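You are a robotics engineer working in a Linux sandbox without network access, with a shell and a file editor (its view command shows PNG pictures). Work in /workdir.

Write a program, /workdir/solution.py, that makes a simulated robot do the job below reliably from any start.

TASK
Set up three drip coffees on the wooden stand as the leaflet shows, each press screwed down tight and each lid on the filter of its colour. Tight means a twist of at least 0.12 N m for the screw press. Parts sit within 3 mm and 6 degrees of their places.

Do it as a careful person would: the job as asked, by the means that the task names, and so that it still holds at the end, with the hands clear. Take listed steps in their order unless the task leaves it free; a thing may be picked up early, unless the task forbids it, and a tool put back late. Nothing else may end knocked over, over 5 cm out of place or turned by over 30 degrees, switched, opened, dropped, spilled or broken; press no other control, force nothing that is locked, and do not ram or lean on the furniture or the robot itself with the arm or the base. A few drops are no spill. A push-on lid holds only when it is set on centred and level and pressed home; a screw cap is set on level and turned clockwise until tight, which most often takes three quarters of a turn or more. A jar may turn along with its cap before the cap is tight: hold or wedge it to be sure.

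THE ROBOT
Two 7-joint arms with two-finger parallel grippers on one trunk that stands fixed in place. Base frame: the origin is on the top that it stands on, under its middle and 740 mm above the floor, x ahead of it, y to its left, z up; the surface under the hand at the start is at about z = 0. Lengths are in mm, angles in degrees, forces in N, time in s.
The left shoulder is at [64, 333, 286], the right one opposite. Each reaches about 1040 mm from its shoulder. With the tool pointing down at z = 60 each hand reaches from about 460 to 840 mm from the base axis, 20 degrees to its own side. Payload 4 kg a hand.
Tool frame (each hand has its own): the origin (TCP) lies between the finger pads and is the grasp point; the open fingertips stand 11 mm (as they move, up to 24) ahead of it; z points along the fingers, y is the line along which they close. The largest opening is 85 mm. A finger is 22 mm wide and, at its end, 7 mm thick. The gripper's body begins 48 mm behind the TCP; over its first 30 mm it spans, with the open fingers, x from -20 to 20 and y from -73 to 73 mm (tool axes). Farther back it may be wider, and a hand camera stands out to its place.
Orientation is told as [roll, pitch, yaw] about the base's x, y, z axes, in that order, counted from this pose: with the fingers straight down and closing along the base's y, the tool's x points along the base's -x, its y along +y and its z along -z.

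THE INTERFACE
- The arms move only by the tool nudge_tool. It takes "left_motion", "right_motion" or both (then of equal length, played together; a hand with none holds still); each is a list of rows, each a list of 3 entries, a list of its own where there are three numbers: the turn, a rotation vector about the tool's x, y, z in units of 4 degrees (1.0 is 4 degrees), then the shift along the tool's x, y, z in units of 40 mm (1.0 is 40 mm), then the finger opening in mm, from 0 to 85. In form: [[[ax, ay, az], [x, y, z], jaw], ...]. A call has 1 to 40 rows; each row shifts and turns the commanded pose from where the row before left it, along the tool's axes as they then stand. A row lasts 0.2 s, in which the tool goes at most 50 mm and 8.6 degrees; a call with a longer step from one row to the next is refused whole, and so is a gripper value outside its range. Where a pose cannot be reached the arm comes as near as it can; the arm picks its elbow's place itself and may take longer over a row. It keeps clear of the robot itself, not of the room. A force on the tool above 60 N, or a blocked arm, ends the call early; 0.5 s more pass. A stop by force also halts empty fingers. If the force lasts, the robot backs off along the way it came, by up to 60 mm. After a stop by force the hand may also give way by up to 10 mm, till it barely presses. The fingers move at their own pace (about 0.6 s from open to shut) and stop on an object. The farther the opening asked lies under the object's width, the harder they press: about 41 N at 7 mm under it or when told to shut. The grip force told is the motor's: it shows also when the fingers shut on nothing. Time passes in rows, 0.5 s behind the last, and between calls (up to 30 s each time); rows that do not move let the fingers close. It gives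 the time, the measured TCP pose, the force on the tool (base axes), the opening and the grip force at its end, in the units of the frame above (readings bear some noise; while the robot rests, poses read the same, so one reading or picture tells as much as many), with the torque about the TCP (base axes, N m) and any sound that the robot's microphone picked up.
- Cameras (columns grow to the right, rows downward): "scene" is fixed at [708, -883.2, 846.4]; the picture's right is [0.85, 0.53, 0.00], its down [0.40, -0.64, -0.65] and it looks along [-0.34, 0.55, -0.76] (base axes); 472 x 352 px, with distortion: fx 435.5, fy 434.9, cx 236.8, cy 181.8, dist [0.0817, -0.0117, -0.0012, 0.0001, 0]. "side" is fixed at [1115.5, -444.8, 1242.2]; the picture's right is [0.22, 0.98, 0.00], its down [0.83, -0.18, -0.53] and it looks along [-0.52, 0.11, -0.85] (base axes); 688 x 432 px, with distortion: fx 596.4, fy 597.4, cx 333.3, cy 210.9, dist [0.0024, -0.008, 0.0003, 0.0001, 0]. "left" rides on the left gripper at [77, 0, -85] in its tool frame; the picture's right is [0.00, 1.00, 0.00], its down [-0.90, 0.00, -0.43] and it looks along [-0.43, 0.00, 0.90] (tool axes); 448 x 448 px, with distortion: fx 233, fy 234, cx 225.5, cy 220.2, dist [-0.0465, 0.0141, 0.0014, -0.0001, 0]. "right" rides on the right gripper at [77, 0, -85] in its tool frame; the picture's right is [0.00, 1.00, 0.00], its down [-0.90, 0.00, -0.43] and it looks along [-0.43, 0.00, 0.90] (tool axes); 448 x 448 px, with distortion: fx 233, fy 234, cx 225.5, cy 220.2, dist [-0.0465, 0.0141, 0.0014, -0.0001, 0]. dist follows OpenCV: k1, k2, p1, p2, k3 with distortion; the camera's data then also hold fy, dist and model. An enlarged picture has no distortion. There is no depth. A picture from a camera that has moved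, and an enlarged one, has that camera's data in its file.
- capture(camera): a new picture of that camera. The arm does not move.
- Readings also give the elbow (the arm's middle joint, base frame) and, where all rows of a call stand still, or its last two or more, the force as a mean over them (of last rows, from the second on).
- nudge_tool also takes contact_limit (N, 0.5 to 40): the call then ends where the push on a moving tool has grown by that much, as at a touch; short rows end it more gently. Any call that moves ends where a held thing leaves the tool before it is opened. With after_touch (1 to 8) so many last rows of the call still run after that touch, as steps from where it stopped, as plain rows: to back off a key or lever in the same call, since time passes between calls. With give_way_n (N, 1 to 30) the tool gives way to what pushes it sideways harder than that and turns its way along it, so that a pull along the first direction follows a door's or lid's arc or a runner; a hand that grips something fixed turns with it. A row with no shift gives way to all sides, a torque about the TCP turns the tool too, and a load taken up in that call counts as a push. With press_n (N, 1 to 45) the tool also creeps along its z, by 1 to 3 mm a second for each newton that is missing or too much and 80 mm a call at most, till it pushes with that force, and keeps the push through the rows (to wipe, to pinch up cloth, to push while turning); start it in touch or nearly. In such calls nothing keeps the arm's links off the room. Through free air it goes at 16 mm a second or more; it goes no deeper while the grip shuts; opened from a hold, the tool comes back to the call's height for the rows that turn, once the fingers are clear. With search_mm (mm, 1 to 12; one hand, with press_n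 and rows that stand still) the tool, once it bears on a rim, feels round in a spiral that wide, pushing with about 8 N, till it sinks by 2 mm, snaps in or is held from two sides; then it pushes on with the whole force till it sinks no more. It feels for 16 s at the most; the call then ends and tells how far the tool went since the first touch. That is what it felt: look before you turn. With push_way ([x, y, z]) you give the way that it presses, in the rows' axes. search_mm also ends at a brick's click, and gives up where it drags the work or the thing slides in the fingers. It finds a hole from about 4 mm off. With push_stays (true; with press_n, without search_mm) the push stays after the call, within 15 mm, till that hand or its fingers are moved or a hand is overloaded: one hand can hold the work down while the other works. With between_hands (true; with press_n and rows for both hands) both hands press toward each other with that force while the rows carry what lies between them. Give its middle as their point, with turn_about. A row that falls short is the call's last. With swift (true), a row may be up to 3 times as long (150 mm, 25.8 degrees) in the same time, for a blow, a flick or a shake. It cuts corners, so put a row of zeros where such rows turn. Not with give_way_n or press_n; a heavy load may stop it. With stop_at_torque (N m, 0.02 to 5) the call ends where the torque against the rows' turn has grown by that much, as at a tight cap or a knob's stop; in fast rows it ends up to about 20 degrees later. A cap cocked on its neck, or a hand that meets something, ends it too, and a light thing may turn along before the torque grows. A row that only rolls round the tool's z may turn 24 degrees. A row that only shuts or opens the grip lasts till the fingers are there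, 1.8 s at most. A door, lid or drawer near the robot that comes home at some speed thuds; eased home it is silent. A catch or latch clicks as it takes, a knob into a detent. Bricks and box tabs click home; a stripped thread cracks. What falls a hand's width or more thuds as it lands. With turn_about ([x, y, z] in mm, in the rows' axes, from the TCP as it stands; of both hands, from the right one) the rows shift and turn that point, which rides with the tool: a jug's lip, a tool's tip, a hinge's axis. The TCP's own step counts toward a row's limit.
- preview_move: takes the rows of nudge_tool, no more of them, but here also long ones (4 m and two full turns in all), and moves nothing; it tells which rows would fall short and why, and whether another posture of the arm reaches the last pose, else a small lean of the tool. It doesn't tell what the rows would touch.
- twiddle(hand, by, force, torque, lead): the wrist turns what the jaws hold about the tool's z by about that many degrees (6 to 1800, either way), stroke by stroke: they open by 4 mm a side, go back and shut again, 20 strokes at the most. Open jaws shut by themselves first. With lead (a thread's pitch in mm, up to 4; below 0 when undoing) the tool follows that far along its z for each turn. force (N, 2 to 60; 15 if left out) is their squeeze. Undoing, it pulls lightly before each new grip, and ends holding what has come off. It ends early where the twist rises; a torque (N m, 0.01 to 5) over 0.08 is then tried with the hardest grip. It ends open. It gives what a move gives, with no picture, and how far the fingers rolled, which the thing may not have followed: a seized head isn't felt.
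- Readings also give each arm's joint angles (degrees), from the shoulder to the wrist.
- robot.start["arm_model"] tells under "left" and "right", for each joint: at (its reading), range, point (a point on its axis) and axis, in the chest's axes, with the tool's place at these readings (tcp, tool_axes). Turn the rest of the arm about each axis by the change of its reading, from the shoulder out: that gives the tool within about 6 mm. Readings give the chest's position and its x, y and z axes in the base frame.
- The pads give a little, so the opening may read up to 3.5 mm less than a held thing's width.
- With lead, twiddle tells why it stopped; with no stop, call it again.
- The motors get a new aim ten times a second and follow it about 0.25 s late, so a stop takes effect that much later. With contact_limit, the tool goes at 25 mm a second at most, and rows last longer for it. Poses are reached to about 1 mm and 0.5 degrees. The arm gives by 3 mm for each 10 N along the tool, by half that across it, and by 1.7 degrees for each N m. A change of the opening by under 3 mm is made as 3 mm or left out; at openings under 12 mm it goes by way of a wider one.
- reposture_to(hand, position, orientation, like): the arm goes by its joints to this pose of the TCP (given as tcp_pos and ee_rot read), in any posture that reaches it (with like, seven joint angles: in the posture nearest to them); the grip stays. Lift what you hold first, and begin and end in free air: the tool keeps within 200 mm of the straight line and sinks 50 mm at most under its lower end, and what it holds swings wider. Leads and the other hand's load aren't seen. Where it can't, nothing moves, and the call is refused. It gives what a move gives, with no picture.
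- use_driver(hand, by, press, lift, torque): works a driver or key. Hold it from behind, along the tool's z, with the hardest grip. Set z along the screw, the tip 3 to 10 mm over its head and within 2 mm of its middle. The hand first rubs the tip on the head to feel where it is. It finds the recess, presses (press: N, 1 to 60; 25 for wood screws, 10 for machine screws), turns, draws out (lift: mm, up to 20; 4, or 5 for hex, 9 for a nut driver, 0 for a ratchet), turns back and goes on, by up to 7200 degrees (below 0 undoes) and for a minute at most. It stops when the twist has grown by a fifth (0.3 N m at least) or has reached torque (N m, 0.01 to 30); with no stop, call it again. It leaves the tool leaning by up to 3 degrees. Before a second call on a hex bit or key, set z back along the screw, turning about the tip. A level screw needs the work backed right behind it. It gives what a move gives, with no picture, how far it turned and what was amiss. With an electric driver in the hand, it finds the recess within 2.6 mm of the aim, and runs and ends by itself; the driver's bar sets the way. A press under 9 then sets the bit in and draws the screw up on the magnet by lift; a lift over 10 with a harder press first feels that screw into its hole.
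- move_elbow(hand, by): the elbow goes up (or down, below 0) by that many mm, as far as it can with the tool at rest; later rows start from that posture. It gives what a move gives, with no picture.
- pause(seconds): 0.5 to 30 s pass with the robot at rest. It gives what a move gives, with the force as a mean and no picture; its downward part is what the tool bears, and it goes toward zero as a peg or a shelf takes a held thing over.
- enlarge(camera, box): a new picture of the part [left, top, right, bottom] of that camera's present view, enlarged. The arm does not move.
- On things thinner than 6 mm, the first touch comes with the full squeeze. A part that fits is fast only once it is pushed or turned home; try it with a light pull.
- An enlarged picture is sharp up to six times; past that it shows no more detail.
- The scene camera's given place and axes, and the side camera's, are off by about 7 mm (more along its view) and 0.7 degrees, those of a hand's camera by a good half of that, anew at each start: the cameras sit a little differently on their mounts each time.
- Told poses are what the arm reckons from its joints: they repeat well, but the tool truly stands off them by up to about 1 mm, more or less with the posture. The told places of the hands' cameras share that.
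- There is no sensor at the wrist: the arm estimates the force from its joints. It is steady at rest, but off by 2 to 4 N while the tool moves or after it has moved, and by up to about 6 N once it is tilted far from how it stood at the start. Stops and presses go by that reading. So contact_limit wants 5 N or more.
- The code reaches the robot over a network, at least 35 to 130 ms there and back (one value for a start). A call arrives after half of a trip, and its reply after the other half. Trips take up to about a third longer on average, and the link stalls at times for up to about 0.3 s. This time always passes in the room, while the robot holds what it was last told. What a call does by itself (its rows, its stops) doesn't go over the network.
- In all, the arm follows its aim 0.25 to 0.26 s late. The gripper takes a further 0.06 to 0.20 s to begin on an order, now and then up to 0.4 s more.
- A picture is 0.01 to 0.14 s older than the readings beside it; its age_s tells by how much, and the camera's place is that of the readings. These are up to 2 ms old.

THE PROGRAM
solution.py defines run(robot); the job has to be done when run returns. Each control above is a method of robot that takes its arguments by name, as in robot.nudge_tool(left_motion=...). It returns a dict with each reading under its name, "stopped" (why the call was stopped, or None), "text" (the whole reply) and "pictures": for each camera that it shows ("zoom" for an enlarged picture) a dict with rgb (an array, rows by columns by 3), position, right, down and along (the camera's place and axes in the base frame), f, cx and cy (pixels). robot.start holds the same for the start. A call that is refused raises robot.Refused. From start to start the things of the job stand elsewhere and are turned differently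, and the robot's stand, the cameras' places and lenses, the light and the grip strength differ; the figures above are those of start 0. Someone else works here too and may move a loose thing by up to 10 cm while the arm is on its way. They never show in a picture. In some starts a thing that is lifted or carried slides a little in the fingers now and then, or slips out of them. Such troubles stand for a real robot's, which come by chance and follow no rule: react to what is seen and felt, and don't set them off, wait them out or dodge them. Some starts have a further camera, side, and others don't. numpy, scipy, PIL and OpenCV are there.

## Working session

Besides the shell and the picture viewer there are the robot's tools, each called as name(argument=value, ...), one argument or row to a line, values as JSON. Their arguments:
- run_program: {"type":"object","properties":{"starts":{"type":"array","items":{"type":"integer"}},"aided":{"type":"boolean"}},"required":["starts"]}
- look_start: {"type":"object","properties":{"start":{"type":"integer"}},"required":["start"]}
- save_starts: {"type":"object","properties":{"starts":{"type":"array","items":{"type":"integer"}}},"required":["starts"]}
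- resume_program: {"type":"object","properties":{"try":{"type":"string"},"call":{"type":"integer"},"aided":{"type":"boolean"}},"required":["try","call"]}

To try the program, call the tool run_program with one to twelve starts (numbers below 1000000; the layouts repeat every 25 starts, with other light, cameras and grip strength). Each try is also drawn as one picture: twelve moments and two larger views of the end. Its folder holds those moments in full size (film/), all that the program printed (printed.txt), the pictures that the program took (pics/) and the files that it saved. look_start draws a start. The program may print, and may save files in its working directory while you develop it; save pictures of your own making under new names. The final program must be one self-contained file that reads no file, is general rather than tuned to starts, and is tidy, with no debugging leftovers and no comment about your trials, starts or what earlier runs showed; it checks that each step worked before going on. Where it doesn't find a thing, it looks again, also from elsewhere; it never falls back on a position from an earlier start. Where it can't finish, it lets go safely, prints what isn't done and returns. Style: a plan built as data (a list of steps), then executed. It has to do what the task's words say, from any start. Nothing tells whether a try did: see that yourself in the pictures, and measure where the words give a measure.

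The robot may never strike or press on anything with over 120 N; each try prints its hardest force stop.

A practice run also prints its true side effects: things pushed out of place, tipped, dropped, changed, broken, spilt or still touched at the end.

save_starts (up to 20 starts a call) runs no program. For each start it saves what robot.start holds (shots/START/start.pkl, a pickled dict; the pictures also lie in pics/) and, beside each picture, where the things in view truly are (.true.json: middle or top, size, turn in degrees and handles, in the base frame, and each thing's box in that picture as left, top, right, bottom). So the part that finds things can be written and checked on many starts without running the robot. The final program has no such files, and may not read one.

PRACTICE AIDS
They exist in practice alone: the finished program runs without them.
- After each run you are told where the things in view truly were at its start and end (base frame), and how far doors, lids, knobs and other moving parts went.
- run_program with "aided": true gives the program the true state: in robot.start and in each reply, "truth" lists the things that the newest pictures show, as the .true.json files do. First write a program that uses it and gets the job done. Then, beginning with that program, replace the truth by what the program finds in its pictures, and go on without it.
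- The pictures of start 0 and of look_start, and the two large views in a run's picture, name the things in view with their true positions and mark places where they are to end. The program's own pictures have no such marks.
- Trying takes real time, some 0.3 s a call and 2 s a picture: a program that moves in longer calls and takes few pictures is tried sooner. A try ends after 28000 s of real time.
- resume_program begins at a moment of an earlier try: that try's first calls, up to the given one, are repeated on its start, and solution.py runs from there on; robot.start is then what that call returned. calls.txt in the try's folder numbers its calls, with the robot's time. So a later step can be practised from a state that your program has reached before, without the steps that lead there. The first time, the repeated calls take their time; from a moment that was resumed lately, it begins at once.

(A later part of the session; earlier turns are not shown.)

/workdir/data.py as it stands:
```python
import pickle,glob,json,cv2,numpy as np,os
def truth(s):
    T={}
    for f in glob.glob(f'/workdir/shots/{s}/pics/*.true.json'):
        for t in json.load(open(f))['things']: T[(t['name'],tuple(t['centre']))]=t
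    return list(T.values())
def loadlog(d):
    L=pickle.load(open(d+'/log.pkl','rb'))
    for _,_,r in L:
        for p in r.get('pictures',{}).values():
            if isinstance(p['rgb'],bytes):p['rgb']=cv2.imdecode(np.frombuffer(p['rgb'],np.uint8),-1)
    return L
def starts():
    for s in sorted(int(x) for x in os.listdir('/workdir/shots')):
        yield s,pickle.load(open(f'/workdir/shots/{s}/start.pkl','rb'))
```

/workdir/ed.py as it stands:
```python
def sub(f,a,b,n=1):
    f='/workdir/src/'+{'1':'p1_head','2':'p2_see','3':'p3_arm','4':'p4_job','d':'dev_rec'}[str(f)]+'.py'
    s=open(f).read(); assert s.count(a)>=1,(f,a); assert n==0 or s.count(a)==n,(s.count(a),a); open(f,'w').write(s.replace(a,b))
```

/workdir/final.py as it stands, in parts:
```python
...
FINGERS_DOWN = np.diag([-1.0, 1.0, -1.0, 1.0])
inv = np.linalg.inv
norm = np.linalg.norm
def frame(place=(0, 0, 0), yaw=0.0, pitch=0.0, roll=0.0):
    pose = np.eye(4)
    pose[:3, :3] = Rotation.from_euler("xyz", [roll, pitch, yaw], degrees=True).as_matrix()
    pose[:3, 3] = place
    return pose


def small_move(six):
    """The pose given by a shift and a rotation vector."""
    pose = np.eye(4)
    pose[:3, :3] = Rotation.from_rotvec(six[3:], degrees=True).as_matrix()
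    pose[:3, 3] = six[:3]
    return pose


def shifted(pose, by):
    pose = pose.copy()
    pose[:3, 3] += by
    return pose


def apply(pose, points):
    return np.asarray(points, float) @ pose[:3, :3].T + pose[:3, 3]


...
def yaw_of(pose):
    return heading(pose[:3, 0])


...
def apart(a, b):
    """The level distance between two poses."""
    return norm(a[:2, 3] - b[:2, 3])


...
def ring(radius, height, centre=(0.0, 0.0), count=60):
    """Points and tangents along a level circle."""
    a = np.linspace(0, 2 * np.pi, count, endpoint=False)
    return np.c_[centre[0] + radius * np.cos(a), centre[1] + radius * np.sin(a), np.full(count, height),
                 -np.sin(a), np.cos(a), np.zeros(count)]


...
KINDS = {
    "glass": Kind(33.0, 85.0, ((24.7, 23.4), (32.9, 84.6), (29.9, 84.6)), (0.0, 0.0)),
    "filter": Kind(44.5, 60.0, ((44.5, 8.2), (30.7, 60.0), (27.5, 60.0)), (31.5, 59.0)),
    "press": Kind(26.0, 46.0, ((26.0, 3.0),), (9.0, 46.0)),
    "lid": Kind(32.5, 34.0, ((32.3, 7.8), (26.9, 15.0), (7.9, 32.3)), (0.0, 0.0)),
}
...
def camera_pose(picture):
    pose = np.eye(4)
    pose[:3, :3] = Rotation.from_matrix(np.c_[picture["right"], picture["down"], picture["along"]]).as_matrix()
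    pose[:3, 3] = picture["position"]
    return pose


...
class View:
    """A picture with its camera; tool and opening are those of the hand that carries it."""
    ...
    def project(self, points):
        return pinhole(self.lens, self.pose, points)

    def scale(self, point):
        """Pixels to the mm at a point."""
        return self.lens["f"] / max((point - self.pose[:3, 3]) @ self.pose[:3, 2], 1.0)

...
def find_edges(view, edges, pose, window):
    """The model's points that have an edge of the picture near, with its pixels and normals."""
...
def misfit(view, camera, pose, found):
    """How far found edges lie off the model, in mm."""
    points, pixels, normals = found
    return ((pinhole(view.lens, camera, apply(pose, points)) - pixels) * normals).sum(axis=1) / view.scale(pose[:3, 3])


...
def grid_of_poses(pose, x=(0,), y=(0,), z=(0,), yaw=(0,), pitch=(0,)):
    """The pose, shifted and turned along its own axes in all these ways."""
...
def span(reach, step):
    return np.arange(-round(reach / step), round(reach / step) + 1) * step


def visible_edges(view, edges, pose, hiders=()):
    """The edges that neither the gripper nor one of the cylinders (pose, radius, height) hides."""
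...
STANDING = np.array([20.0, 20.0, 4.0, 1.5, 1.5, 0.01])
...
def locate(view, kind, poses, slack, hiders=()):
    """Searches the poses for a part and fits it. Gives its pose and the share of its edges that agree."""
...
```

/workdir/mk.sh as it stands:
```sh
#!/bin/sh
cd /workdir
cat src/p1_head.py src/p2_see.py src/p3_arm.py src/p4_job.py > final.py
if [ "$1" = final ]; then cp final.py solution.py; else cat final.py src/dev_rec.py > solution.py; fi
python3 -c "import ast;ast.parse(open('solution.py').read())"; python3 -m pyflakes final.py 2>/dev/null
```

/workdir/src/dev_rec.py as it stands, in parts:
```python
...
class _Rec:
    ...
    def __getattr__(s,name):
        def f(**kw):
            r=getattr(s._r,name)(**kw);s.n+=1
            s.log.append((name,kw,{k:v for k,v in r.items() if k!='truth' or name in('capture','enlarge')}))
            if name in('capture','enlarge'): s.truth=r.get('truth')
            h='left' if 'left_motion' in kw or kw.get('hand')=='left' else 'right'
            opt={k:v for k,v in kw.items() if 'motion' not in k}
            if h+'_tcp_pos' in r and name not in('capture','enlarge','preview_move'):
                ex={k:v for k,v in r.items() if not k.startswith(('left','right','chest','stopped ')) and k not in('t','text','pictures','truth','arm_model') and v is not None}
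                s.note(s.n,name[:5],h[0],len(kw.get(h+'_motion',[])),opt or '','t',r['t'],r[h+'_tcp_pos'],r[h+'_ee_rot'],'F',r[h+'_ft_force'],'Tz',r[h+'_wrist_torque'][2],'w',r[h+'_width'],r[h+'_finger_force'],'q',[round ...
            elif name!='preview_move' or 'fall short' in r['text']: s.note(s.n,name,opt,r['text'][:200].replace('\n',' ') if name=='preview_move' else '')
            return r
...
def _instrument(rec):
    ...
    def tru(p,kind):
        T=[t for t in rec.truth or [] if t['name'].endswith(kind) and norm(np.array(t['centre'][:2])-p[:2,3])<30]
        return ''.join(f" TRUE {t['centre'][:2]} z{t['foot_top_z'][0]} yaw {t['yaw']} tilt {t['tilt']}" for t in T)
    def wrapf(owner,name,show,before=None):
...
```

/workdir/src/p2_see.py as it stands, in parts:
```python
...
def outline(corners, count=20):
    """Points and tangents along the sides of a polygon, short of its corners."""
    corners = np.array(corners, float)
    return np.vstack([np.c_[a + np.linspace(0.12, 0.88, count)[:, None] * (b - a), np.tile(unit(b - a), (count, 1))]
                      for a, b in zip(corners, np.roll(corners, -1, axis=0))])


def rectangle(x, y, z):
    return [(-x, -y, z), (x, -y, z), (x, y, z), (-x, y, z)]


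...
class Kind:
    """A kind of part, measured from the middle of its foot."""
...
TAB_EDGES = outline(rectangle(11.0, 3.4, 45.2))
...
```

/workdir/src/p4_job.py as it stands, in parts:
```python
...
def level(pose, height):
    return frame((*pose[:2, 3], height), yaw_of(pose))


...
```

```bash
cd /workdir; grep -h solve_mount runs/022_*/lines.txt; echo; awk '/calibrate \(.right/{f=1} f' runs/022_start1/lines.txt | grep -v capture | cut -c1-200 | head -30; echo; awk '/find_front/{f=1} f' runs/022_start6/lines.txt | grep -v "capture\|enlarge" | cut -c1-170 | head -75
```

```text
  # solve_mounting [-2.59 -0.   -0.48] [-0.16 -0.18  0.08] misfit 0.350
  # solve_mounting [ 0.93 -0.14 -2.37] [-0.19  0.48  0.02] misfit 0.298
  # solve_mounting [-0.13  1.69  1.22] [-0.12  0.25 -0.04] misfit 0.289
  # solve_mounting [-0.87  2.87 -3.72] [0.44 0.03 0.42] misfit 0.278
  # solve_mounting [ 2.1  -4.57  7.29] [ 0.04 -0.3   0.32] misfit 0.338

### calibrate ('right',) cpu 14
55 nudge l 36  t 88.6 [158.2, 603.0, 370.3] [0.0, 0.2, -109.9] F [0.4, -0.8, -1.5] Tz -0.09 w 85.1 0.0 q [57, 36, -55] 
57 nudge r 40  t 97.3 [244.9, 159.4, 370.2] [0.2, 0.5, 155.3] F [-0.2, -0.5, -0.1] Tz 0.1 w 85.1 0.0 q [-1, 1, -94] 
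58 nudge r 13  t 100.5 [167.9, 197.4, 109.1] [0.2, 0.2, 158.3] F [0.2, -0.4, -0.1] Tz 0.03 w 85.1 0.0 q [-2, 2, -102] 
59 enlarge {'camera': 'right', 'box': [129, 124, 319, 314]} 
  # locate filter [173.1,195.7,4.5] yaw -44 tilt 0.2 agree 0.37 TRUE [173.0, 199.0] z0.0 yaw -45.0 tilt 0
### TROUBLE the gold filter is not where it was
### recover  cpu 14
61 nudge r 5  t 102.2 [167.1, 197.3, 220.2] [0.1, 0.2, 158.3] F [0.8, -0.6, -0.9] Tz -0.1 w 85.1 0.1 q [-2, 1, -101] 
63 enlarge {'camera': 'right', 'box': [169, 125, 277, 233]} 
  # locate filter [172.4,196.9,9.4] yaw 0 tilt 1.1 agree 0.95 TRUE [173.0, 199.0] z0.0 yaw -45.0 tilt 0
  # with_turn -44.8 TRUE [173.0, 199.0] z0.0 yaw -45.0 tilt 0
  # identify spot gold filter 0.50 [170. 198.] -> gold filter
### calibrate ('right',) cpu 15
65 nudge r 5  t 105.2 [172.2, 196.5, 109.2] [0.1, 0.2, 158.3] F [1.1, -0.4, -0.5] Tz 0.0 w 85.1 0.0 q [-2, 2, -101] 
66 enlarge {'camera': 'right', 'box': [128, 125, 318, 315]} 
  # locate filter [173.1,195.9,4.7] yaw -45 tilt 0.4 agree 0.36 TRUE [173.0, 199.0] z0.0 yaw -45.0 tilt 0
### TROUBLE the gold filter is not where it was
### recover  cpu 16
68 nudge r 5  t 107.0 [172.3, 195.9, 220.0] [0.1, 0.2, 158.3] F [1.2, -0.4, -1.3] Tz 0.1 w 85.1 0.1 q [-2, 1, -100] 
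70 enlarge {'camera': 'right', 'box': [170, 130, 276, 236]} 
  # locate filter [172.3,196.9,9.2] yaw 0 tilt 1.1 agree 0.95 TRUE [173.0, 199.0] z0.0 yaw -45.0 tilt 0
  # with_turn -45.0 TRUE [173.0, 199.0] z0.0 yaw -45.0 tilt 0
  # identify spot gold filter 0.49 [170. 198.] -> gold filter
### calibrate ('right',) cpu 17
72 nudge r 5  t 110.1 [172.2, 197.0, 109.6] [0.1, 0.2, 158.3] F [0.4, -0.8, -0.2] Tz -0.08 w 85.1 0.0 q [-1, 1, -100] 
73 enlarge {'camera': 'right', 'box': [129, 124, 319, 314]} 
  # locate filter [173.1,195.9,4.8] yaw -45 tilt 0.4 agree 0.38 TRUE [173.0, 199.0] z0.0 yaw -45.0 tilt 0
### TROUBLE the gold filter is not where it was
### recover  cpu 17

### find_front () cpu 15
72 move_ r 0 {'hand': 'right', 'by': 300} t 113.2 [222.3, 106.6, 110.1] [-0.2, 0.0, -10.5] F [2.1, 1.8, 0.4] Tz 0.05 w 85.3 0.0 q [-9, 7, 94] 
74 nudge r 37  t 121.3 [376.4, -199.8, 230.5] [-0.1, 0.3, -157.5] F [1.3, 1.9, 0.2] Tz 0.01 w 85.3 0.0 q [26, -5, 6] 
77 nudge r 25  t 127.5 [290.2, -277.9, 199.7] [0.1, 0.0, 42.8] F [0.5, 1.3, 0.2] Tz 0.04 w 85.3 0.2 q [35, 2, -152] 
  # shows_label [373.3,-201.4,0.0] yaw -47 tilt 0.0 True
### set_in_place ('glass', 0) cpu 15
  # choose left glass [491.8,-10.1,-0.0] yaw 0 tilt 0.0 w 65.3 polar [-38. 550.  72. -37.   0.   0.]
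80 nudge r 29  t 134.4 [159.0, -602.4, 369.7] [-0.1, 0.0, 109.6] F [1.9, 0.4, 0.0] Tz 0.07 w 85.3 0.2 q [57, 36, -55] 
82 nudge l 22  t 139.6 [492.6, -10.2, 191.5] [-0.2, 0.0, 105.3] F [-0.1, -0.3, 0.9] Tz 0.22 w 85.3 0.0 q [44, -29, 58] 
  # locate glass [492.9,-12.6,1.5] yaw 0 tilt 0.2 agree 0.88 TRUE [493.0, -14.0] z0.0 yaw 45.0 tilt 0
  # with_turn 0.0 TRUE [493.0, -14.0] z0.0 yaw 45.0 tilt 0
86 nudge l 4  t 142.8 [493.1, -13.1, 116.1] [-0.1, -0.1, 104.9] F [0.1, -1.5, 1.2] Tz 0.13 w 85.3 0.0 q [42, -33, 61] 
  # locate glass [492.8,-13.0,1.5] yaw 0 tilt 0.2 agree 0.84 TRUE [493.0, -14.0] z0.0 yaw 45.0 tilt 0
  # with_turn 0.0 TRUE [493.0, -14.0] z0.0 yaw 45.0 tilt 0
89 nudge l 2  t 144.2 [493.3, -12.9, 116.3] [-0.1, -0.1, 104.9] F [-0.9, -1.3, 1.3] Tz 0.13 w 85.3 0.1 q [42, -33, 61] 
90 nudge l 9 {'contact_limit': 7} t 146.6 [493.4, -12.9, 71.7] [-0.1, -0.1, 104.9] F [-0.7, 0.2, -0.3] Tz 0.15 w 85.3 0.0 q [39, -35, 62] 
91 nudge l 1  t 148.3 [493.2, -13.1, 71.9] [-0.2, -0.1, 104.9] F [-1.1, 0.2, 0.1] Tz 0.09 w 64.7 35.7 q [39, -35, 62] 
92 nudge l 3  t 149.5 [493.4, -13.2, 126.9] [-0.2, -0.1, 104.9] F [1.0, 0.2, -0.4] Tz 0.06 w 64.7 35.8 q [42, -32, 61] 
94 nudge l 32  t 156.7 [207.9, -117.6, 154.0] [0.1, 0.0, 179.9] F [-0.6, 0.6, -3.2] Tz 0.26 w 64.7 35.7 q [62, -40, -36] 
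  # measure_seat [294.5,-116.8,10.2] yaw -47 tilt 0.0
96 move_ l 0 {'hand': 'left', 'by': 300} t 158.8 [208.0, -117.8, 154.4] [0.1, 0.0, 179.9] F [-0.7, 1.4, -1.4] Tz 0.13 w 64.7 35.7 q [28, -18, -55] 
98 nudge l 5  t 160.5 [294.7, -117.4, 118.9] [0.1, 0.0, 179.9] F [0.2, 0.4, -0.4] Tz 0.15 w 64.7 35.7 q [26, -20, -45] 
  # locate glass [295.2,-117.7,49.0] yaw 180 tilt 0.5 agree 0.85 TRUE [294.0, -118.0] z47.0 yaw 121.0 tilt 1
  # measure_load [-0.1,1.1,70.4] yaw 180 tilt 179.7 hold [ 0.1 -0.8 70.4]
100 nudge l 2  t 161.7 [294.0, -116.5, 98.4] [0.1, 0.0, 179.9] F [0.3, 1.2, -2.3] Tz 0.04 w 64.7 35.7 q [25, -21, -45] 
101 nudge l 10 {'contact_limit': 7} t 164.6 [294.2, -116.7, 82.1] [-0.1, -0.1, 179.9] F [2.0, 1.5, -0.1] Tz 0.19 w 64.7 35.8 q [24, -21, -44] {'stopped': "stopped in row 
102 nudge l 1  t 165.8 [294.2, -116.7, 82.3] [-0.1, -0.1, 179.9] F [0.7, 1.0, 1.0] Tz 0.18 w 84.8 0.1 q [24, -21, -44] 
103 nudge l 3  t 167.0 [294.0, -116.2, 127.3] [-0.1, -0.1, 179.9] F [0.1, 1.3, -0.7] Tz 0.12 w 84.8 0.2 q [26, -19, -46] 
104 nudge l 1  t 167.8 [294.0, -116.2, 127.0] [-0.1, -0.1, 179.9] F [0.2, 1.3, -0.5] Tz 0.12 w 84.8 0.2 q [26, -19, -46] 
  # locate glass [294.4,-116.8,11.5] yaw -180 tilt 0.2 agree 0.93 TRUE [294.0, -118.0] z10.0 yaw 121.0 tilt 0
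### set_in_place ('glass', 1) cpu 18
  # choose left glass [211.1,-215.7,-0.0] yaw 0 tilt 0.0 w 65.3 polar [-75. 566.  72. -75.   0.   0.]
107 nudge l 25  t 174.0 [211.5, -216.2, 190.0] [0.2, 0.0, 30.2] F [-0.6, 1.9, -1.4] Tz 0.2 w 84.8 0.0 q [-10, 7, 70] 
  # locate glass [210.6,-215.6,1.6] yaw 0 tilt 0.2 agree 0.86 TRUE [210.0, -217.0] z0.0 yaw -174.0 tilt 0
  # with_turn 0.0 TRUE [210.0, -217.0] z0.0 yaw -174.0 tilt 0
111 nudge l 4  t 177.1 [211.1, -215.6, 117.4] [-0.1, -0.1, 29.8] F [-0.6, -0.7, -2.1] Tz 0.17 w 84.8 0.0 q [-8, 7, 71] 
  # locate glass [210.4,-215.6,1.3] yaw 0 tilt 0.2 agree 0.78 TRUE [210.0, -217.0] z0.0 yaw -174.0 tilt 0
  # with_turn 0.0 TRUE [210.0, -217.0] z0.0 yaw -174.0 tilt 0
114 nudge l 2  t 178.3 [211.0, -215.5, 117.4] [-0.1, -0.1, 29.8] F [-0.6, -0.6, -2.0] Tz 0.16 w 84.8 0.0 q [-8, 7, 71] 
115 nudge l 10 {'contact_limit': 7} t 180.9 [210.5, -215.3, 71.2] [-0.1, -0.1, 30.3] F [-0.8, -1.0, -0.3] Tz 0.29 w 84.8 0.1 q [-8, 8, 70] 
116 nudge l 1  t 182.6 [210.4, -215.8, 72.0] [-0.1, -0.1, 30.3] F [-0.1, -0.1, -0.9] Tz 0.21 w 64.0 35.5 q [-8, 8, 70] 
117 nudge l 3  t 183.8 [210.1, -215.9, 127.0] [-0.1, -0.1, 30.3] F [-0.6, 1.9, -3.1] Tz 0.13 w 64.0 35.9 q [-9, 8, 70] 
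119 nudge l 40  t 192.7 [288.2, -224.7, 153.9] [0.2, 0.0, -165.1] F [0.4, -0.4, -2.5] Tz 0.26 w 64.0 35.8 q [20, -15, -73] 
  # measure_seat [372.6,-201.4,10.2] yaw -47 tilt 0.0
122 nudge l 5  t 194.7 [371.9, -201.6, 119.1] [0.1, 0.1, -165.1] F [0.7, -1.6, -2.1] Tz 0.16 w 64.0 35.6 q [20, -17, -64] 
  # locate glass [373.7,-200.9,48.8] yaw -165 tilt 0.2 agree 0.86 TRUE [372.0, -202.0] z47.0 yaw -10.0 tilt 0
  # measure_load [0.3,0.6,70.6] yaw 180 tilt 179.8 hold [ 0.5 -0.7 70.6]
124 nudge l 2  t 195.9 [372.4, -200.2, 99.2] [0.1, 0.0, -165.1] F [-0.8, 1.2, -1.8] Tz -0.03 w 64.0 36.0 q [20, -17, -64] 
125 nudge l 2  t 197.0 [372.5, -200.3, 99.2] [0.1, 0.0, -165.1] F [-0.7, 1.2, -1.9] Tz -0.04 w 64.0 35.7 q [20, -17, -64] 
126 nudge l 2  t 198.0 [371.2, -200.6, 98.8] [0.0, 0.5, -165.1] F [0.5, 0.1, -0.9] Tz -0.06 w 64.0 35.9 q [20, -17, -64] 
127 nudge l 10 {'contact_limit': 7} t 200.6 [372.3, -201.4, 81.9] [0.0, 0.2, -165.2] F [-1.3, 2.6, 3.4] Tz 0.21 w 64.0 36.2 q [20, -17, -64] 
128 nudge l 1  t 202.0 [372.5, -201.2, 81.9] [0.0, 0.0, -165.1] F [0.1, 1.4, -1.7] Tz 0.26 w 84.8 0.2 q [19, -17, -64] 
129 nudge l 3  t 203.2 [372.0, -201.3, 124.4] [0.0, 0.0, -165.1] F [0.9, 1.0, -1.5] Tz -0.03 w 84.8 0.0 q [20, -16, -64] 
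130 nudge l 1  t 204.0 [371.9, -201.3, 123.7] [-0.1, 0.0, -165.1] F [0.8, 1.0, -1.6] Tz -0.02 w 84.8 0.1 q [20, -16, -64] 
  # locate glass [373.1,-200.3,11.7] yaw -165 tilt 0.3 agree 0.93 TRUE [372.0, -201.0] z10.0 yaw -10.0 tilt 0
### set_in_place ('glass', 2) cpu 20
  # choose right glass [735.7,-298.5,0.0] yaw 0 tilt 0.0 w 65.3 polar [   3.  676.   72. -123.    0.    0.]
133 nudge l 32  t 211.6 [347.7, 329.5, 370.4] [0.0, 0.4, -179.7] F [0.8, 2.5, -0.4] Tz 0.0 w 84.8 0.0 q [28, 2, -3] 
134 move_ r 0 {'hand': 'right', 'by': 300} t 214.0 [158.8, -602.3, 369.7] [0.1, 0.0, 110.0] F [0.8, 1.9, 0.3] Tz 0.0 w 85.3 0.0 q [62, 11, -15] 
136 nudge r 36  t 222.0 [734.6, -297.8, 189.7] [0.2, 0.1, 60.3] F [1.3, 1.9, -0.9] Tz 0.07 w 85.3 0.0 q [62, -54, -107] 
  # locate glass [735.4,-299.4,1.3] yaw 0 tilt 0.1 agree 0.81 TRUE [735.0, -299.0] z0.0 yaw -95.0 tilt 0
  # with_turn 0.0 TRUE [735.0, -299.0] z0.0 yaw -95.0 tilt 0
140 nudge r 4  t 225.4 [735.3, -299.1, 116.9] [0.1, 0.0, 59.8] F [1.6, 2.0, -0.4] Tz -0.03 w 85.3 0.1 q [60, -54, -103] 
  # locate glass [735.5,-299.0,1.2] yaw 0 tilt 0.1 agree 0.86 TRUE [735.0, -299.0] z0.0 yaw -95.0 tilt 0
  # with_turn 0.0 TRUE [735.0, -299.0] z0.0 yaw -95.0 tilt 0
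143 nudge r 2  t 226.8 [735.4, -299.3, 117.0] [0.1, 0.0, 59.8] F [1.7, 2.1, -0.3] Tz -0.02 w 85.3 0.0 q [60, -54, -103] 
144 nudge r 10 {'contact_limit': 7} t 229.4 [735.7, -299.3, 71.2] [0.1, 0.0, 59.8] F [2.4, 2.6, 0.4] Tz 0.1 w 85.3 0.0 q [60, -56, -102] 
145 nudge r 1  t 231.1 [735.5, -298.9, 71.6] [-0.1, 0.2, 59.8] F [1.5, 2.1, 0.8] Tz 0.01 w 63.7 35.8 q [61, -56, -102] 
146 nudge r 3  t 232.3 [735.7, -299.1, 126.5] [-0.2, 0.3, 59.8] F [1.6, 2.5, -1.2] Tz -0.03 w 63.7 35.4 q [61, -53, -104] 
148 nudge r 40  t 241.2 [450.8, -374.4, 338.9] [0.1, 0.1, -90.0] F [0.8, 1.6, -1.5] Tz 0.06 w 63.7 35.7 q [36, -7, 105] 
149 nudge r 9  t 243.6 [450.6, -374.6, 117.3] [0.1, 0.1, -90.0] F [1.8, 2.4, -2.1] Tz 0.04 w 63.7 35.9 q [31, -21, 118] 
  # measure_seat [449.6,-286.3,10.2] yaw -47 tilt 0.0
152 nudge r 4  t 245.4 [450.5, -285.5, 118.5] [0.1, 0.1, -89.6] F [1.0, 1.8, -0.6] Tz -0.07 w 63.7 35.8 q [29, -19, 104] 
  # locate glass [449.7,-282.7,51.6] yaw -90 tilt 0.3 agree 0.44 TRUE [450.0, -287.0] z47.0 yaw 115.0 tilt 0
### TROUBLE the glass does not show in the fingers
```

```bash
cd /workdir && awk '/set_in_place \(.filter., 2/{f=1} f' runs/022_start6/lines.txt | grep -v "capture" | sed "s/{'stopped.*/STOP/; s/{'camera.*//" | cut -c1-150 | head -75
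```

```text
### set_in_place ('filter', 2) cpu 30
  # choose right teal filter [303.3,-309.1,-0.0] yaw 49 tilt 0.0 w 59.6 polar [  7. 286.  46.  12.  -8.   0.]
228 nudge r 14  t 351.9 [303.7, -310.0, 165.2] [-0.3, -8.2, -160.8] F [0.7, 3.4, -0.6] Tz 0.14 w 85.3 0.1 q [35, -5, 21] 
230 enlarge 
  # locate filter [302.2,-308.0,-1.2] yaw 49 tilt 0.3 agree 0.98 TRUE [302.0, -308.0] z0.0 yaw 49.0 tilt 0
  # with_turn 49.9 TRUE [302.0, -308.0] z0.0 yaw 49.0 tilt 0
232 nudge r 4  t 355.0 [302.4, -307.9, 90.0] [-0.4, -8.0, -159.8] F [0.0, 1.2, -0.5] Tz 0.13 w 85.3 0.0 q [30, -15, 32] 
233 enlarge 
  # locate filter [301.8,-307.6,-0.5] yaw 50 tilt 0.3 agree 0.99 TRUE [302.0, -308.0] z0.0 yaw 49.0 tilt 0
  # with_turn 50.7 TRUE [302.0, -308.0] z0.0 yaw 49.0 tilt 0
235 nudge r 2  t 356.3 [301.8, -308.2, 91.4] [0.1, -7.9, -159.3] F [0.2, 1.9, -0.4] Tz 0.02 w 85.3 0.0 q [30, -14, 31] 
236 nudge r 9 {'contact_limit': 7} t 358.7 [301.8, -307.8, 46.6] [0.1, -7.9, -159.3] F [1.0, 2.4, -0.1] Tz 0.07 w 85.3 0.0 q [23, -21, 37] 
237 nudge r 1  t 360.4 [301.9, -307.9, 46.5] [0.1, -7.9, -159.3] F [1.6, 2.4, -0.4] Tz 0.05 w 60.1 35.9 q [23, -21, 37] 
238 nudge r 3  t 361.7 [301.8, -307.3, 101.2] [0.1, -7.9, -159.4] F [1.2, 1.9, -1.4] Tz 0.01 w 60.1 35.4 q [30, -12, 29] 
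240 nudge r 17  t 365.9 [361.6, -286.9, 241.6] [0.3, 0.1, -179.9] F [1.4, 2.8, -0.6] Tz 0.09 w 60.1 35.3 q [32, -2, -5] 
241 enlarge 
  # locate glass [450.6,-287.6,11.1] yaw -90 tilt 0.1 agree 1.00 TRUE [450.0, -287.0] z10.0 yaw 115.0 tilt 0
  # measure_seat [450.6,-287.6,89.0] yaw -90 tilt 0.0
243 nudge r 17  t 370.2 [450.1, -287.4, 166.5] [0.0, -7.9, -179.9] F [0.8, 2.4, -0.5] Tz -0.01 w 60.1 35.3 q [35, -18, 12] 
244 enlarge 
  # locate filter [449.7,-287.4,119.8] yaw -180 tilt 0.2 agree 0.96 TRUE [450.0, -288.0] z120.0 yaw 28.0 tilt 0
  # measure_load [6.8,-0.3,46.3] yaw 180 tilt 172.3 hold [ 0.6  0.3 46.7]
245 nudge r 2  t 371.5 [449.6, -288.4, 147.9] [0.0, -7.9, -179.9] F [2.4, 1.8, -1.1] Tz 0.1 w 60.1 35.6 q [34, -19, 14] 
246 nudge r 8 {'contact_limit': 7} t 373.7 [450.3, -287.6, 135.5] [-0.1, -8.0, -179.9] F [-0.4, 3.1, 2.4] Tz 0.13 w 60.1 35.2 q [34, -20, 14] 
247 nudge r 1  t 375.3 [450.6, -287.8, 134.4] [-0.1, -8.0, -179.9] F [1.5, 2.5, -0.1] Tz 0.17 w 85.3 0.1 q [34, -20, 14] 
248 nudge r 3  t 376.5 [450.4, -288.3, 179.7] [-0.1, -7.6, -179.9] F [1.8, 1.8, -0.8] Tz -0.03 w 85.3 0.1 q [35, -16, 12] 
249 nudge r 1  t 377.3 [450.4, -288.3, 179.6] [-0.1, -7.7, -179.9] F [1.8, 2.1, -0.9] Tz -0.03 w 85.3 0.0 q [35, -16, 12] 
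250 enlarge 
  # locate filter [450.2,-287.6,88.5] yaw 180 tilt 0.3 agree 0.97 TRUE [451.0, -288.0] z89.0 yaw 28.0 tilt 0
### set_in_place ('press', 0) cpu 32
  # choose right press [572.6,-375.9,0.0] yaw -42 tilt 0.0 w 6.8 polar [ -5. 515.  56. -37.   0.   0.]
252 nudge r 8  t 379.9 [572.3, -375.8, 176.4] [-0.3, 0.2, 138.0] F [1.3, 1.8, -1.1] Tz 0.02 w 85.3 0.1 q [44, -29, -13] 
254 enlarge 
  # locate press [572.7,-375.7,0.4] yaw -42 tilt 0.1 agree 1.00 TRUE [572.0, -376.0] z0.0 yaw 137.0 tilt 0
  # with_turn -42.0 TRUE [572.0, -376.0] z0.0 yaw 137.0 tilt 0
256 nudge r 4  t 383.1 [572.8, -376.0, 100.7] [-0.3, 0.2, 138.0] F [2.0, 1.9, 0.0] Tz 0.07 w 85.3 0.0 q [42, -34, -9] 
257 enlarge 
  # locate press [572.5,-375.4,0.5] yaw -42 tilt 0.2 agree 1.00 TRUE [572.0, -376.0] z0.0 yaw 137.0 tilt 0
  # with_turn -44.0 TRUE [572.0, -376.0] z0.0 yaw 137.0 tilt 0
258 move_ r 0 {'hand': 'right', 'by': 300} t 385.2 [573.2, -376.0, 101.4] [0.1, 0.1, 138.1] F [1.5, 1.9, 0.0] Tz -0.06 w 85.3 0.0 q [16, -13, -26] 
260 nudge r 2  t 386.6 [572.8, -375.7, 101.2] [0.1, 0.1, 135.9] F [2.0, 1.9, 1.6] Tz -0.11 w 20.3 0.1 q [16, -13, -28] 
261 nudge r 9 {'contact_limit': 7} t 389.0 [572.3, -375.0, 55.5] [0.1, 0.0, 135.9] F [1.8, 2.0, 1.9] Tz 0.12 w 20.3 0.1 q [15, -14, -27] 
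262 nudge r 1  t 390.0 [572.3, -375.3, 56.6] [0.1, 0.0, 135.9] F [2.4, 2.4, 1.4] Tz 0.02 w 6.8 35.4 q [15, -14, -27] 
263 nudge r 3  t 391.2 [572.8, -375.0, 111.9] [0.1, 0.0, 135.9] F [2.0, 2.6, -0.5] Tz -0.05 w 6.8 35.4 q [16, -13, -29] 
265 nudge r 40  t 400.0 [391.5, -208.8, 339.2] [-0.1, -0.5, -92.8] F [2.0, 1.3, -0.3] Tz -0.04 w 6.8 35.7 q [-10, 2, 66] 
266 nudge r 13  t 403.2 [338.8, -192.3, 229.2] [-0.1, -0.2, -60.3] F [1.8, 2.7, 1.1] Tz 0.11 w 6.8 36.2 q [-15, 2, 91] 
267 enlarge 
  # locate filter [294.7,-117.0,87.8] yaw -180 tilt 0.2 agree 0.87 TRUE [295.0, -117.0] z89.0 yaw -150.0 tilt 0
  # measure_seat [294.7,-117.0,116.0] yaw -180 tilt 0.0
269 nudge r 4  t 404.9 [294.8, -116.4, 228.9] [0.0, -0.1, -60.3] F [0.9, 2.6, -0.6] Tz 0.06 w 6.8 35.2 q [-21, 3, 74] 
270 enlarge 
  # locate press [294.2,-116.2,172.8] yaw -60 tilt 4.9 agree 1.00 TRUE [295.0, -117.0] z173.0 yaw -61.0 tilt 0
  # measure_load [1.1,-0.2,55.9] yaw -180 tilt 175.2 hold [ 5.8  0.1 55.6]
271 nudge r 2  t 406.2 [298.6, -122.0, 211.2] [0.1, 4.8, -59.8] F [1.2, 1.8, 0.0] Tz 0.05 w 6.8 35.9 q [-20, -2, 83] 
272 nudge r 2  t 407.2 [298.2, -122.2, 211.2] [0.1, 4.7, -59.8] F [1.9, 1.7, 0.0] Tz 0.1 w 6.8 35.2 q [-20, -2, 83] 
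273 nudge r 2  t 408.2 [298.2, -122.2, 211.1] [0.1, 4.7, -59.8] F [1.6, 1.7, -0.1] Tz 0.1 w 6.8 35.8 q [-20, -2, 83] 
274 nudge r 21 {'contact_limit': 7} t 413.1 [298.3, -122.6, 174.1] [0.1, 4.8, -59.8] F [0.9, 2.8, 1.1] Tz 0.06 w 6.8 35.7 q [-20, -1, 82] STOP
### TROUBLE the press caught on its way in
### recover  cpu 35
275 nudge r 3  t 414.3 [298.3, -123.1, 233.9] [0.1, 4.7, -59.9] F [2.5, 2.7, -0.3] Tz 0.06 w 6.8 35.3 q [-20, -3, 84] 
### set_in_place ('press', 0) cpu 35
277 nudge r 35  t 422.1 [217.8, -72.7, 229.5] [0.0, 0.0, 150.1] F [2.1, 2.8, 0.4] Tz 0.02 w 6.8 35.8 q [-30, 4, -93] 
278 enlarge 
  # locate filter [295.4,-117.9,88.2] yaw -180 tilt 0.2 agree 0.90 TRUE [295.0, -118.0] z89.0 yaw -149.0 tilt 0
  # measure_seat [295.4,-117.9,116.0] yaw -180 tilt 0.0
280 nudge r 4  t 423.9 [290.7, -114.7, 229.9] [0.1, 4.8, 150.2] F [1.1, 2.6, -1.0] Tz -0.04 w 6.8 35.6 q [-25, 9, -84] 
281 enlarge 
  # locate press [295.4,-117.8,174.0] yaw 150 tilt 1.1 agree 0.83 TRUE [293.0, -117.0] z171.0 yaw 150.0 tilt 5
  # measure_load [1.2,-0.2,55.9] yaw -180 tilt 174.2 hold [ 6.8  0.5 55.5]
282 nudge r 2  t 425.2 [289.4, -115.0, 210.0] [-0.3, 5.8, 150.1] F [3.0, 0.6, -0.2] Tz 0.06 w 6.8 35.0 q [-25, 12, -88] 
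283 nudge r 21 {'contact_limit': 7} t 430.1 [288.9, -114.2, 174.4] [-0.3, 5.7, 150.1] F [1.2, 1.2, 0.8] Tz -0.03 w 6.8 35.5 q [-24, 15, -92] STOP
### TROUBLE the press caught on its way in
### recover  cpu 35
284 nudge r 3  t 431.5 [289.2, -114.5, 234.9] [-0.4, 5.8, 150.1] F [1.7, 2.2, -0.6] Tz -0.18 w 6.8 36.0 q [-25, 10, -85] 
### set_in_place ('press', 0) cpu 35
```

```bash
cd /workdir && cat > tmp/pic.py <<'E'
import sys; sys.path.insert(0,'/workdir')
from data import *
d=sys.argv[1]; L=loadlog('runs/'+d); ims=[]
for i in sys.argv[2:]:
    n,kw,r=L[int(i)]; im=list(r['pictures'].values())[0]['rgb'][...,::-1].copy(); cv2.putText(im,i,(4,18),0,.6,(0,0,255),2); ims.append(im)
while len(ims)%3: ims.append(ims[0]*0)
cv2.imwrite('/workdir/tmp/o.png',np.vstack([np.hstack(ims[k:k+3]) for k in range(0,len(ims),3)]))
E
python3 tmp/pic.py 022_start6 270 267 153 99 244 257
```

```text
(no output)
```

View /workdir/tmp/o.png

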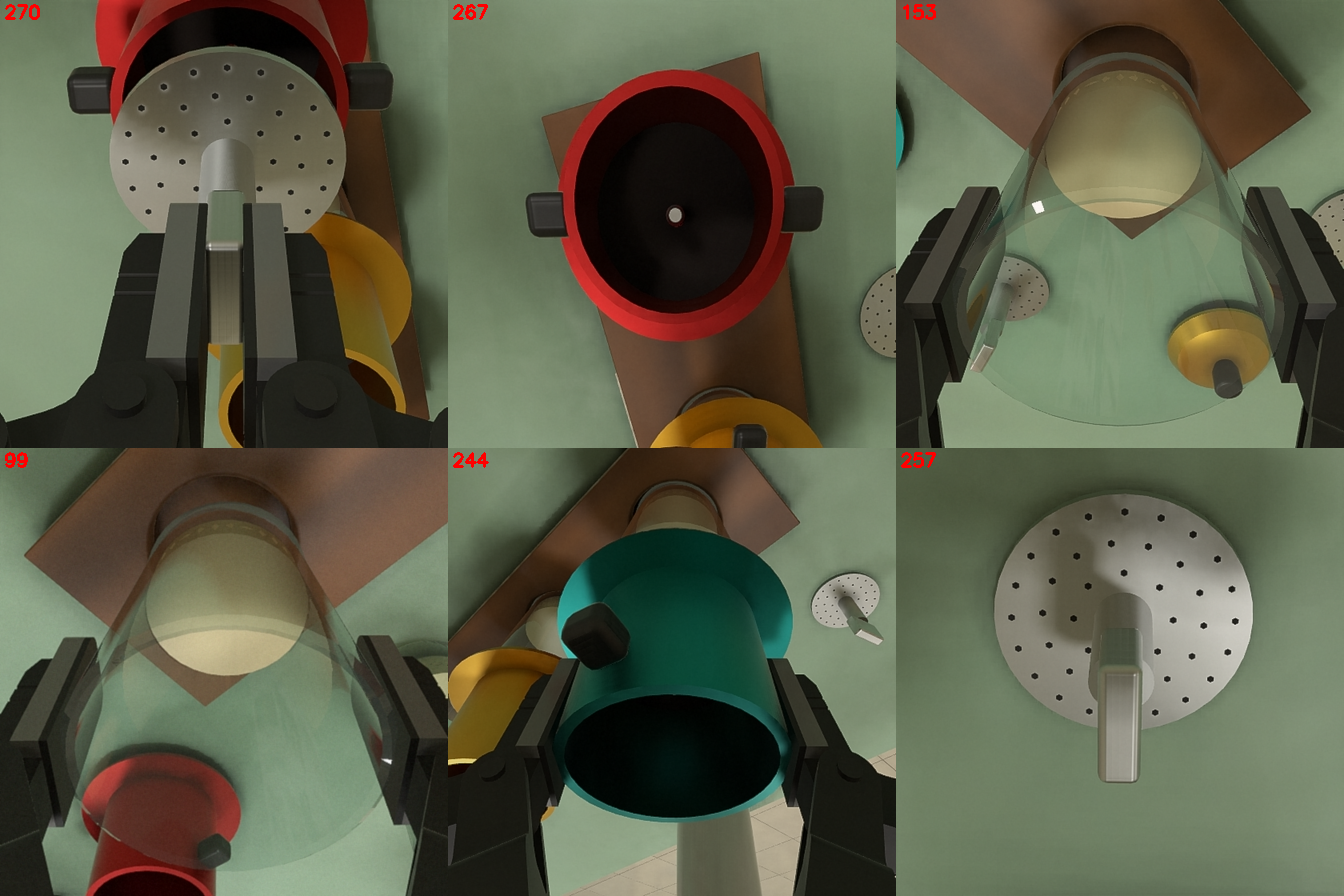

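```bash
cd /workdir && cat > off.py <<'E'
"""offline helpers: views of a logged run with truth"""
import sys,re,glob; sys.path.insert(0,'/workdir')
from final import *
from data import loadlog
def kind_of(name):
    for k in('lid','press','glass','filter'):
        if name.endswith(k): return k
def true_pose(t):
    k=kind_of(t['name']); return frame((*t['centre'][:2],t['centre'][2]-{'glass':42.6,'filter':30,'press':23,'lid':17}[k] if t['tilt'] else t['foot_top_z'][0]),t['yaw'])
class Run:
    def __init__(s,d):
        s.d=d=d if d.startswith('runs/') else 'runs/'+d; s.L=loadlog(d); st=s.L[0][2]; s.state=[]; rd=dict(st)
        for n,kw,r in s.L: rd={**rd,**{k:v for k,v in r.items() if k.startswith(('left','right'))}}; s.state.append(rd)
        s.mount={h:inv(s.tool(0,h))@camera_pose(st['pictures'][h]) for h in('left','right')}
        s.corr={h:np.eye(4) for h in s.mount}; h=None
        for l in open(d+'/lines.txt'):
            m=re.match(r"### calibrate \('(\w+)",l)
            if m: h=m[1]
            if 'solve_mounting' in l:
                v=[float(x) for x in re.findall(r'-?\d+\.\d*',l)]; s.corr[h]=small_move(np.array(v[:6]))
    def tool(s,i,h): r=s.state[i]; return frame(r[h+'_tcp_pos'],*r[h+'_ee_rot'][::-1])@FINGERS_DOWN
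    def view(s,i):
        n,kw,r=s.L[i]; h=kw['camera']; p=list(r['pictures'].values())[0]
        v=View(p,s.corr[h],camera_pose(p)@inv(s.mount[h]),s.state[i][h+'_width']); v.hand=h; v.truth=r.get('truth') or []; v.held=s.state[i][h+'_finger_force']>10; v.i=i
        return v
    def zooms(s): return [i for i,(n,_,_) in enumerate(s.L) if n=='enlarge']
def draw(view,sets,k=2):
    im=cv2.resize(view.rgb[...,::-1],None,fx=k,fy=k,interpolation=cv2.INTER_CUBIC).copy()
    for pts,col in sets:
        for p in (view.project(pts)+.5)*k-.5: cv2.circle(im,tuple(np.round(p*8).astype(int).tolist()),8,col,-1,cv2.LINE_AA,3)
    cv2.putText(im,str(getattr(view,'i','')),(4,18),0,.6,(0,0,255),2)
    return im
def sheet(ims,cols=3,f='/workdir/tmp/o.png'):
    ims=list(ims)
    while len(ims)%cols: ims.append(ims[0]*0)
    cv2.imwrite(f,np.vstack([np.hstack(ims[k:k+cols]) for k in range(0,len(ims),cols)]))
E
cat > tmp/ba.py <<'E'
import sys; sys.path.insert(0,'/workdir')
from off import *
from scipy.sparse import lil_matrix
runs=[Run(d) for d in sys.argv[1:]]
obs=[];cams={};insts={}
for R in runs:
    seen={}
    for i in R.zooms():
        v=R.view(i)
        if norm(R.corr[v.hand]-np.eye(4))<1e-6: continue
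        best=None
        for t in v.truth:
            k=kind_of(t['name'])
            if not k or t['tilt'] or t['foot_top_z'][0] not in (0,10,89): continue
            P=true_pose(t); P[2,3]={0:0,10:10.2,89:89}[t['foot_top_z'][0]]
            mid=apply(P,[0,0,KINDS[k].height/2]); d=norm(v.project(mid)-224)
            if d<70 and v.scale(mid)>2 and apart(P,v.tool)+abs(P[2,3]-v.tool[2,3])>20 and(best is None or d<best[0]): best=(d,k,P)
        if not best: continue
        _,k,P=best; key=(R.d,k,tuple(P[:3,3]))
        tag=(key,v.hand,tuple((v.tool[:3,3]/15).round()),round(yaw_of(v.tool)/20))
        if tag in seen: continue
        seen[tag]=1
        pose,ag=locate(v,k,grid_of_poses(P,span(3,1),span(3,1),span(3,1)),STANDING)
        if ag<.7: continue
        per=[]
        for j,e in enumerate(KINDS[k].rings):
            ed=visible_edges(v,ring(*e),pose,[(pose,*KINDS[k].core)])
            if len(ed)<5: continue
            pts,px,nm=find_edges(v,ed,pose,0.6); per.append((j,pts[:,:2]/e[0],px,nm))
        cams.setdefault((R.d,v.hand),(len(cams),R.corr[v.hand])); insts.setdefault(key,len(insts))
        obs.append((v,k,P,cams[R.d,v.hand][0],insts[key],per))
rings=[(k,j) for k in KINDS for j in range(len(KINDS[k].rings))]
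print(len(obs),{k:sum(o[1]==k for o in obs) for k in KINDS})
nR,nC,nI,nO=2*len(rings),9*len(cams),2*len(insts),6*len(obs)
def one(x,n):
    v,k,P,c,ii,per=obs[n]; cc=x[nR+9*c:nR+9*c+9]; oo=x[nR+nC+nI+6*n:][:6]
    cam=shifted(v.pose@small_move(cc[:6]),cc[6:])@small_move(oo); Q=shifted(P,(*x[nR+nC+2*ii:][:2],0)); out=[]
    for j,u,px,nm in per:
        r,z=np.array(KINDS[k].rings[j])+x[2*rings.index((k,j)):][:2]
        out.append(misfit(v,cam,Q,(np.c_[u*r,np.full(len(u),z)],px,nm)))
    return out
sig=np.r_[np.full(nR,2.),np.tile([4,4,4,.6,.6,.6,1,1,1],len(cams)),np.full(nI,.3),np.tile([.25,.25,.25,.05,.05,.05],len(obs))]
def f(x): return np.concatenate([np.concatenate(one(x,n))/.3 for n in range(len(obs))]+[x/sig*.35])
x0=np.zeros(nR+nC+nI+nO); S=lil_matrix((len(f(x0)),len(x0))); a=0
for n,(v,k,P,c,ii,per) in enumerate(obs):
    m=sum(len(p[1]) for p in per)
    for cols in(range(nR),range(nR+9*c,nR+9*c+9),range(nR+nC+2*ii,nR+nC+2*ii+2),range(nR+nC+nI+6*n,nR+nC+nI+6*n+6)): S[a:a+m,list(cols)]=1
    a+=m
for j in range(len(x0)): S[a+j,j]=1
x=least_squares(f,x0,jac_sparsity=S,loss='soft_l1',f_scale=.35,x_scale=sig,max_nfev=40).x
for n,(k,j) in enumerate(rings):
    res=[r for m,o in enumerate(obs) if o[1]==k for p,r in zip(o[5],one(x,m)) if p[0]==j]
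    if res: print(k,KINDS[k].rings[j],(np.array(KINDS[k].rings[j])+x[2*n:2*n+2]).round(2),np.percentile(abs(np.concatenate(res)),[50,75,90]).round(2))
for key,(c,_) in cams.items(): print(key,x[nR+9*c:nR+9*c+9].round(2))
print('per picture sd',x[nR+nC+nI:].reshape(-1,6).std(axis=0).round(2))
E
time python3 tmp/ba.py 022_start6 022_start3 022_start1
```

```text
114 {'glass': 33, 'filter': 56, 'press': 19, 'lid': 6}
glass (24.7, 23.4) [24.72 23.43] [0.04 0.08 0.12]
glass (32.9, 84.6) [32.98 84.51] [0.05 0.09 0.14]
glass (29.9, 84.6) [29.95 84.49] [0.06 0.11 0.18]
filter (44.5, 8.2) [44.06  8.29] [0.04 0.08 0.12]
filter (30.7, 60.0) [30.5  59.51] [0.06 0.11 0.16]
filter (27.5, 60.0) [27.32 59.52] [0.05 0.09 0.12]
press (26.0, 3.0) [26.    2.64] [0.03 0.05 0.08]
lid (32.3, 7.8) [32.48  7.68] [0.06 0.11 0.28]
lid (26.9, 15.0) [27.02 15.24] [0.05 0.08 0.13]
lid (7.9, 32.3) [ 7.89 32.34] [0.09 0.16 0.25]
('runs/022_start6', 'left') [-0.05  0.03  1.35  0.13 -0.04  0.07 -0.6  -0.93  0.16]
('runs/022_start6', 'right') [ 0.23  0.08  1.01  0.06 -0.09  0.03 -0.06 -0.47  0.06]
('runs/022_start3', 'left') [ 0.29  0.43  1.53  0.2  -0.06 -0.08  0.21  1.21  0.24]
('runs/022_start3', 'right') [ 0.12 -0.29  1.27 -0.01 -0.05 -0.03 -0.25 -0.06 -0.15]
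('runs/022_start1', 'left') [-0.02  0.65  1.2   0.26 -0.02  0.11 -0.8   0.05 -0.  ]
per picture sd [0.11 0.13 0.18 0.05 0.04 0.02]
real	0m55.106s
user	1m3.465s
sys	0m1.894s
```

```bash
cd /workdir && python3 - <<'E'
from ed import sub
sub(2,'((24.7, 23.4), (32.9, 84.6), (29.9, 84.6))','((24.7, 23.4), (33.0, 84.5), (29.95, 84.5))')
sub(2,'Kind(44.5, 60.0, ((44.5, 8.2), (30.7, 60.0), (27.5, 60.0)), (31.5, 59.0))','Kind(44.5, 60.0, ((44.05, 8.3), (30.5, 59.5), (27.3, 59.5)), (31.3, 58.5))')
sub(2,'((26.0, 3.0),)','((26.0, 2.65),)')
sub(2,'((32.3, 7.8), (26.9, 15.0), (7.9, 32.3))','((32.5, 7.7), (27.0, 15.25), (7.9, 32.3))')
E
./mk.sh; cat > tmp/a.py <<'E'
import sys; sys.path.insert(0,'/workdir')
from off import *
R=Run('022_start6'); R.corr['right']=R.corr['right']@small_move(np.array([0.23,0.08,1.01,0.06,-0.09,0.03]))
ims=[]
for i in (270,257):
    v=R.view(i); t=[t for t in v.truth if 'press' in t['name'] and apart(true_pose(t),v.tool)<20][0]; P=true_pose(t)
    p,a=locate(v,'press',grid_of_poses(P,span(2,1),span(2,1),span(2,1)),np.array([20,20,20,.01,.01,.01])); print(P[:3,3],p[:3,3],a)
    p=level(p,p[2,3])
    if i==270: p=frame(p[:3,3],yaw_of(v.tool))
    ims.append(draw(v,[(apply(p,TAB_EDGES[:,:3]),(0,0,255)),(apply(p,ring(26,2.65)[:,:3]),(255,0,0)),(apply(p,ring(5.8,2.65,count=20)[:,:3]),(255,0,0)),(apply(p,outline(rectangle(11,3.4,31))[:,:3]),(0,255,0))]))
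sheet(ims,2)
E
python3 tmp/a.py
```

```text
[ 295. -117.  173.] [ 293.97029963 -115.70033565  172.22797336] 0.8378378378378378
[ 572. -376.    0.] [ 5.72275163e+02 -3.75076562e+02 -2.51799978e-01] 1.0
```

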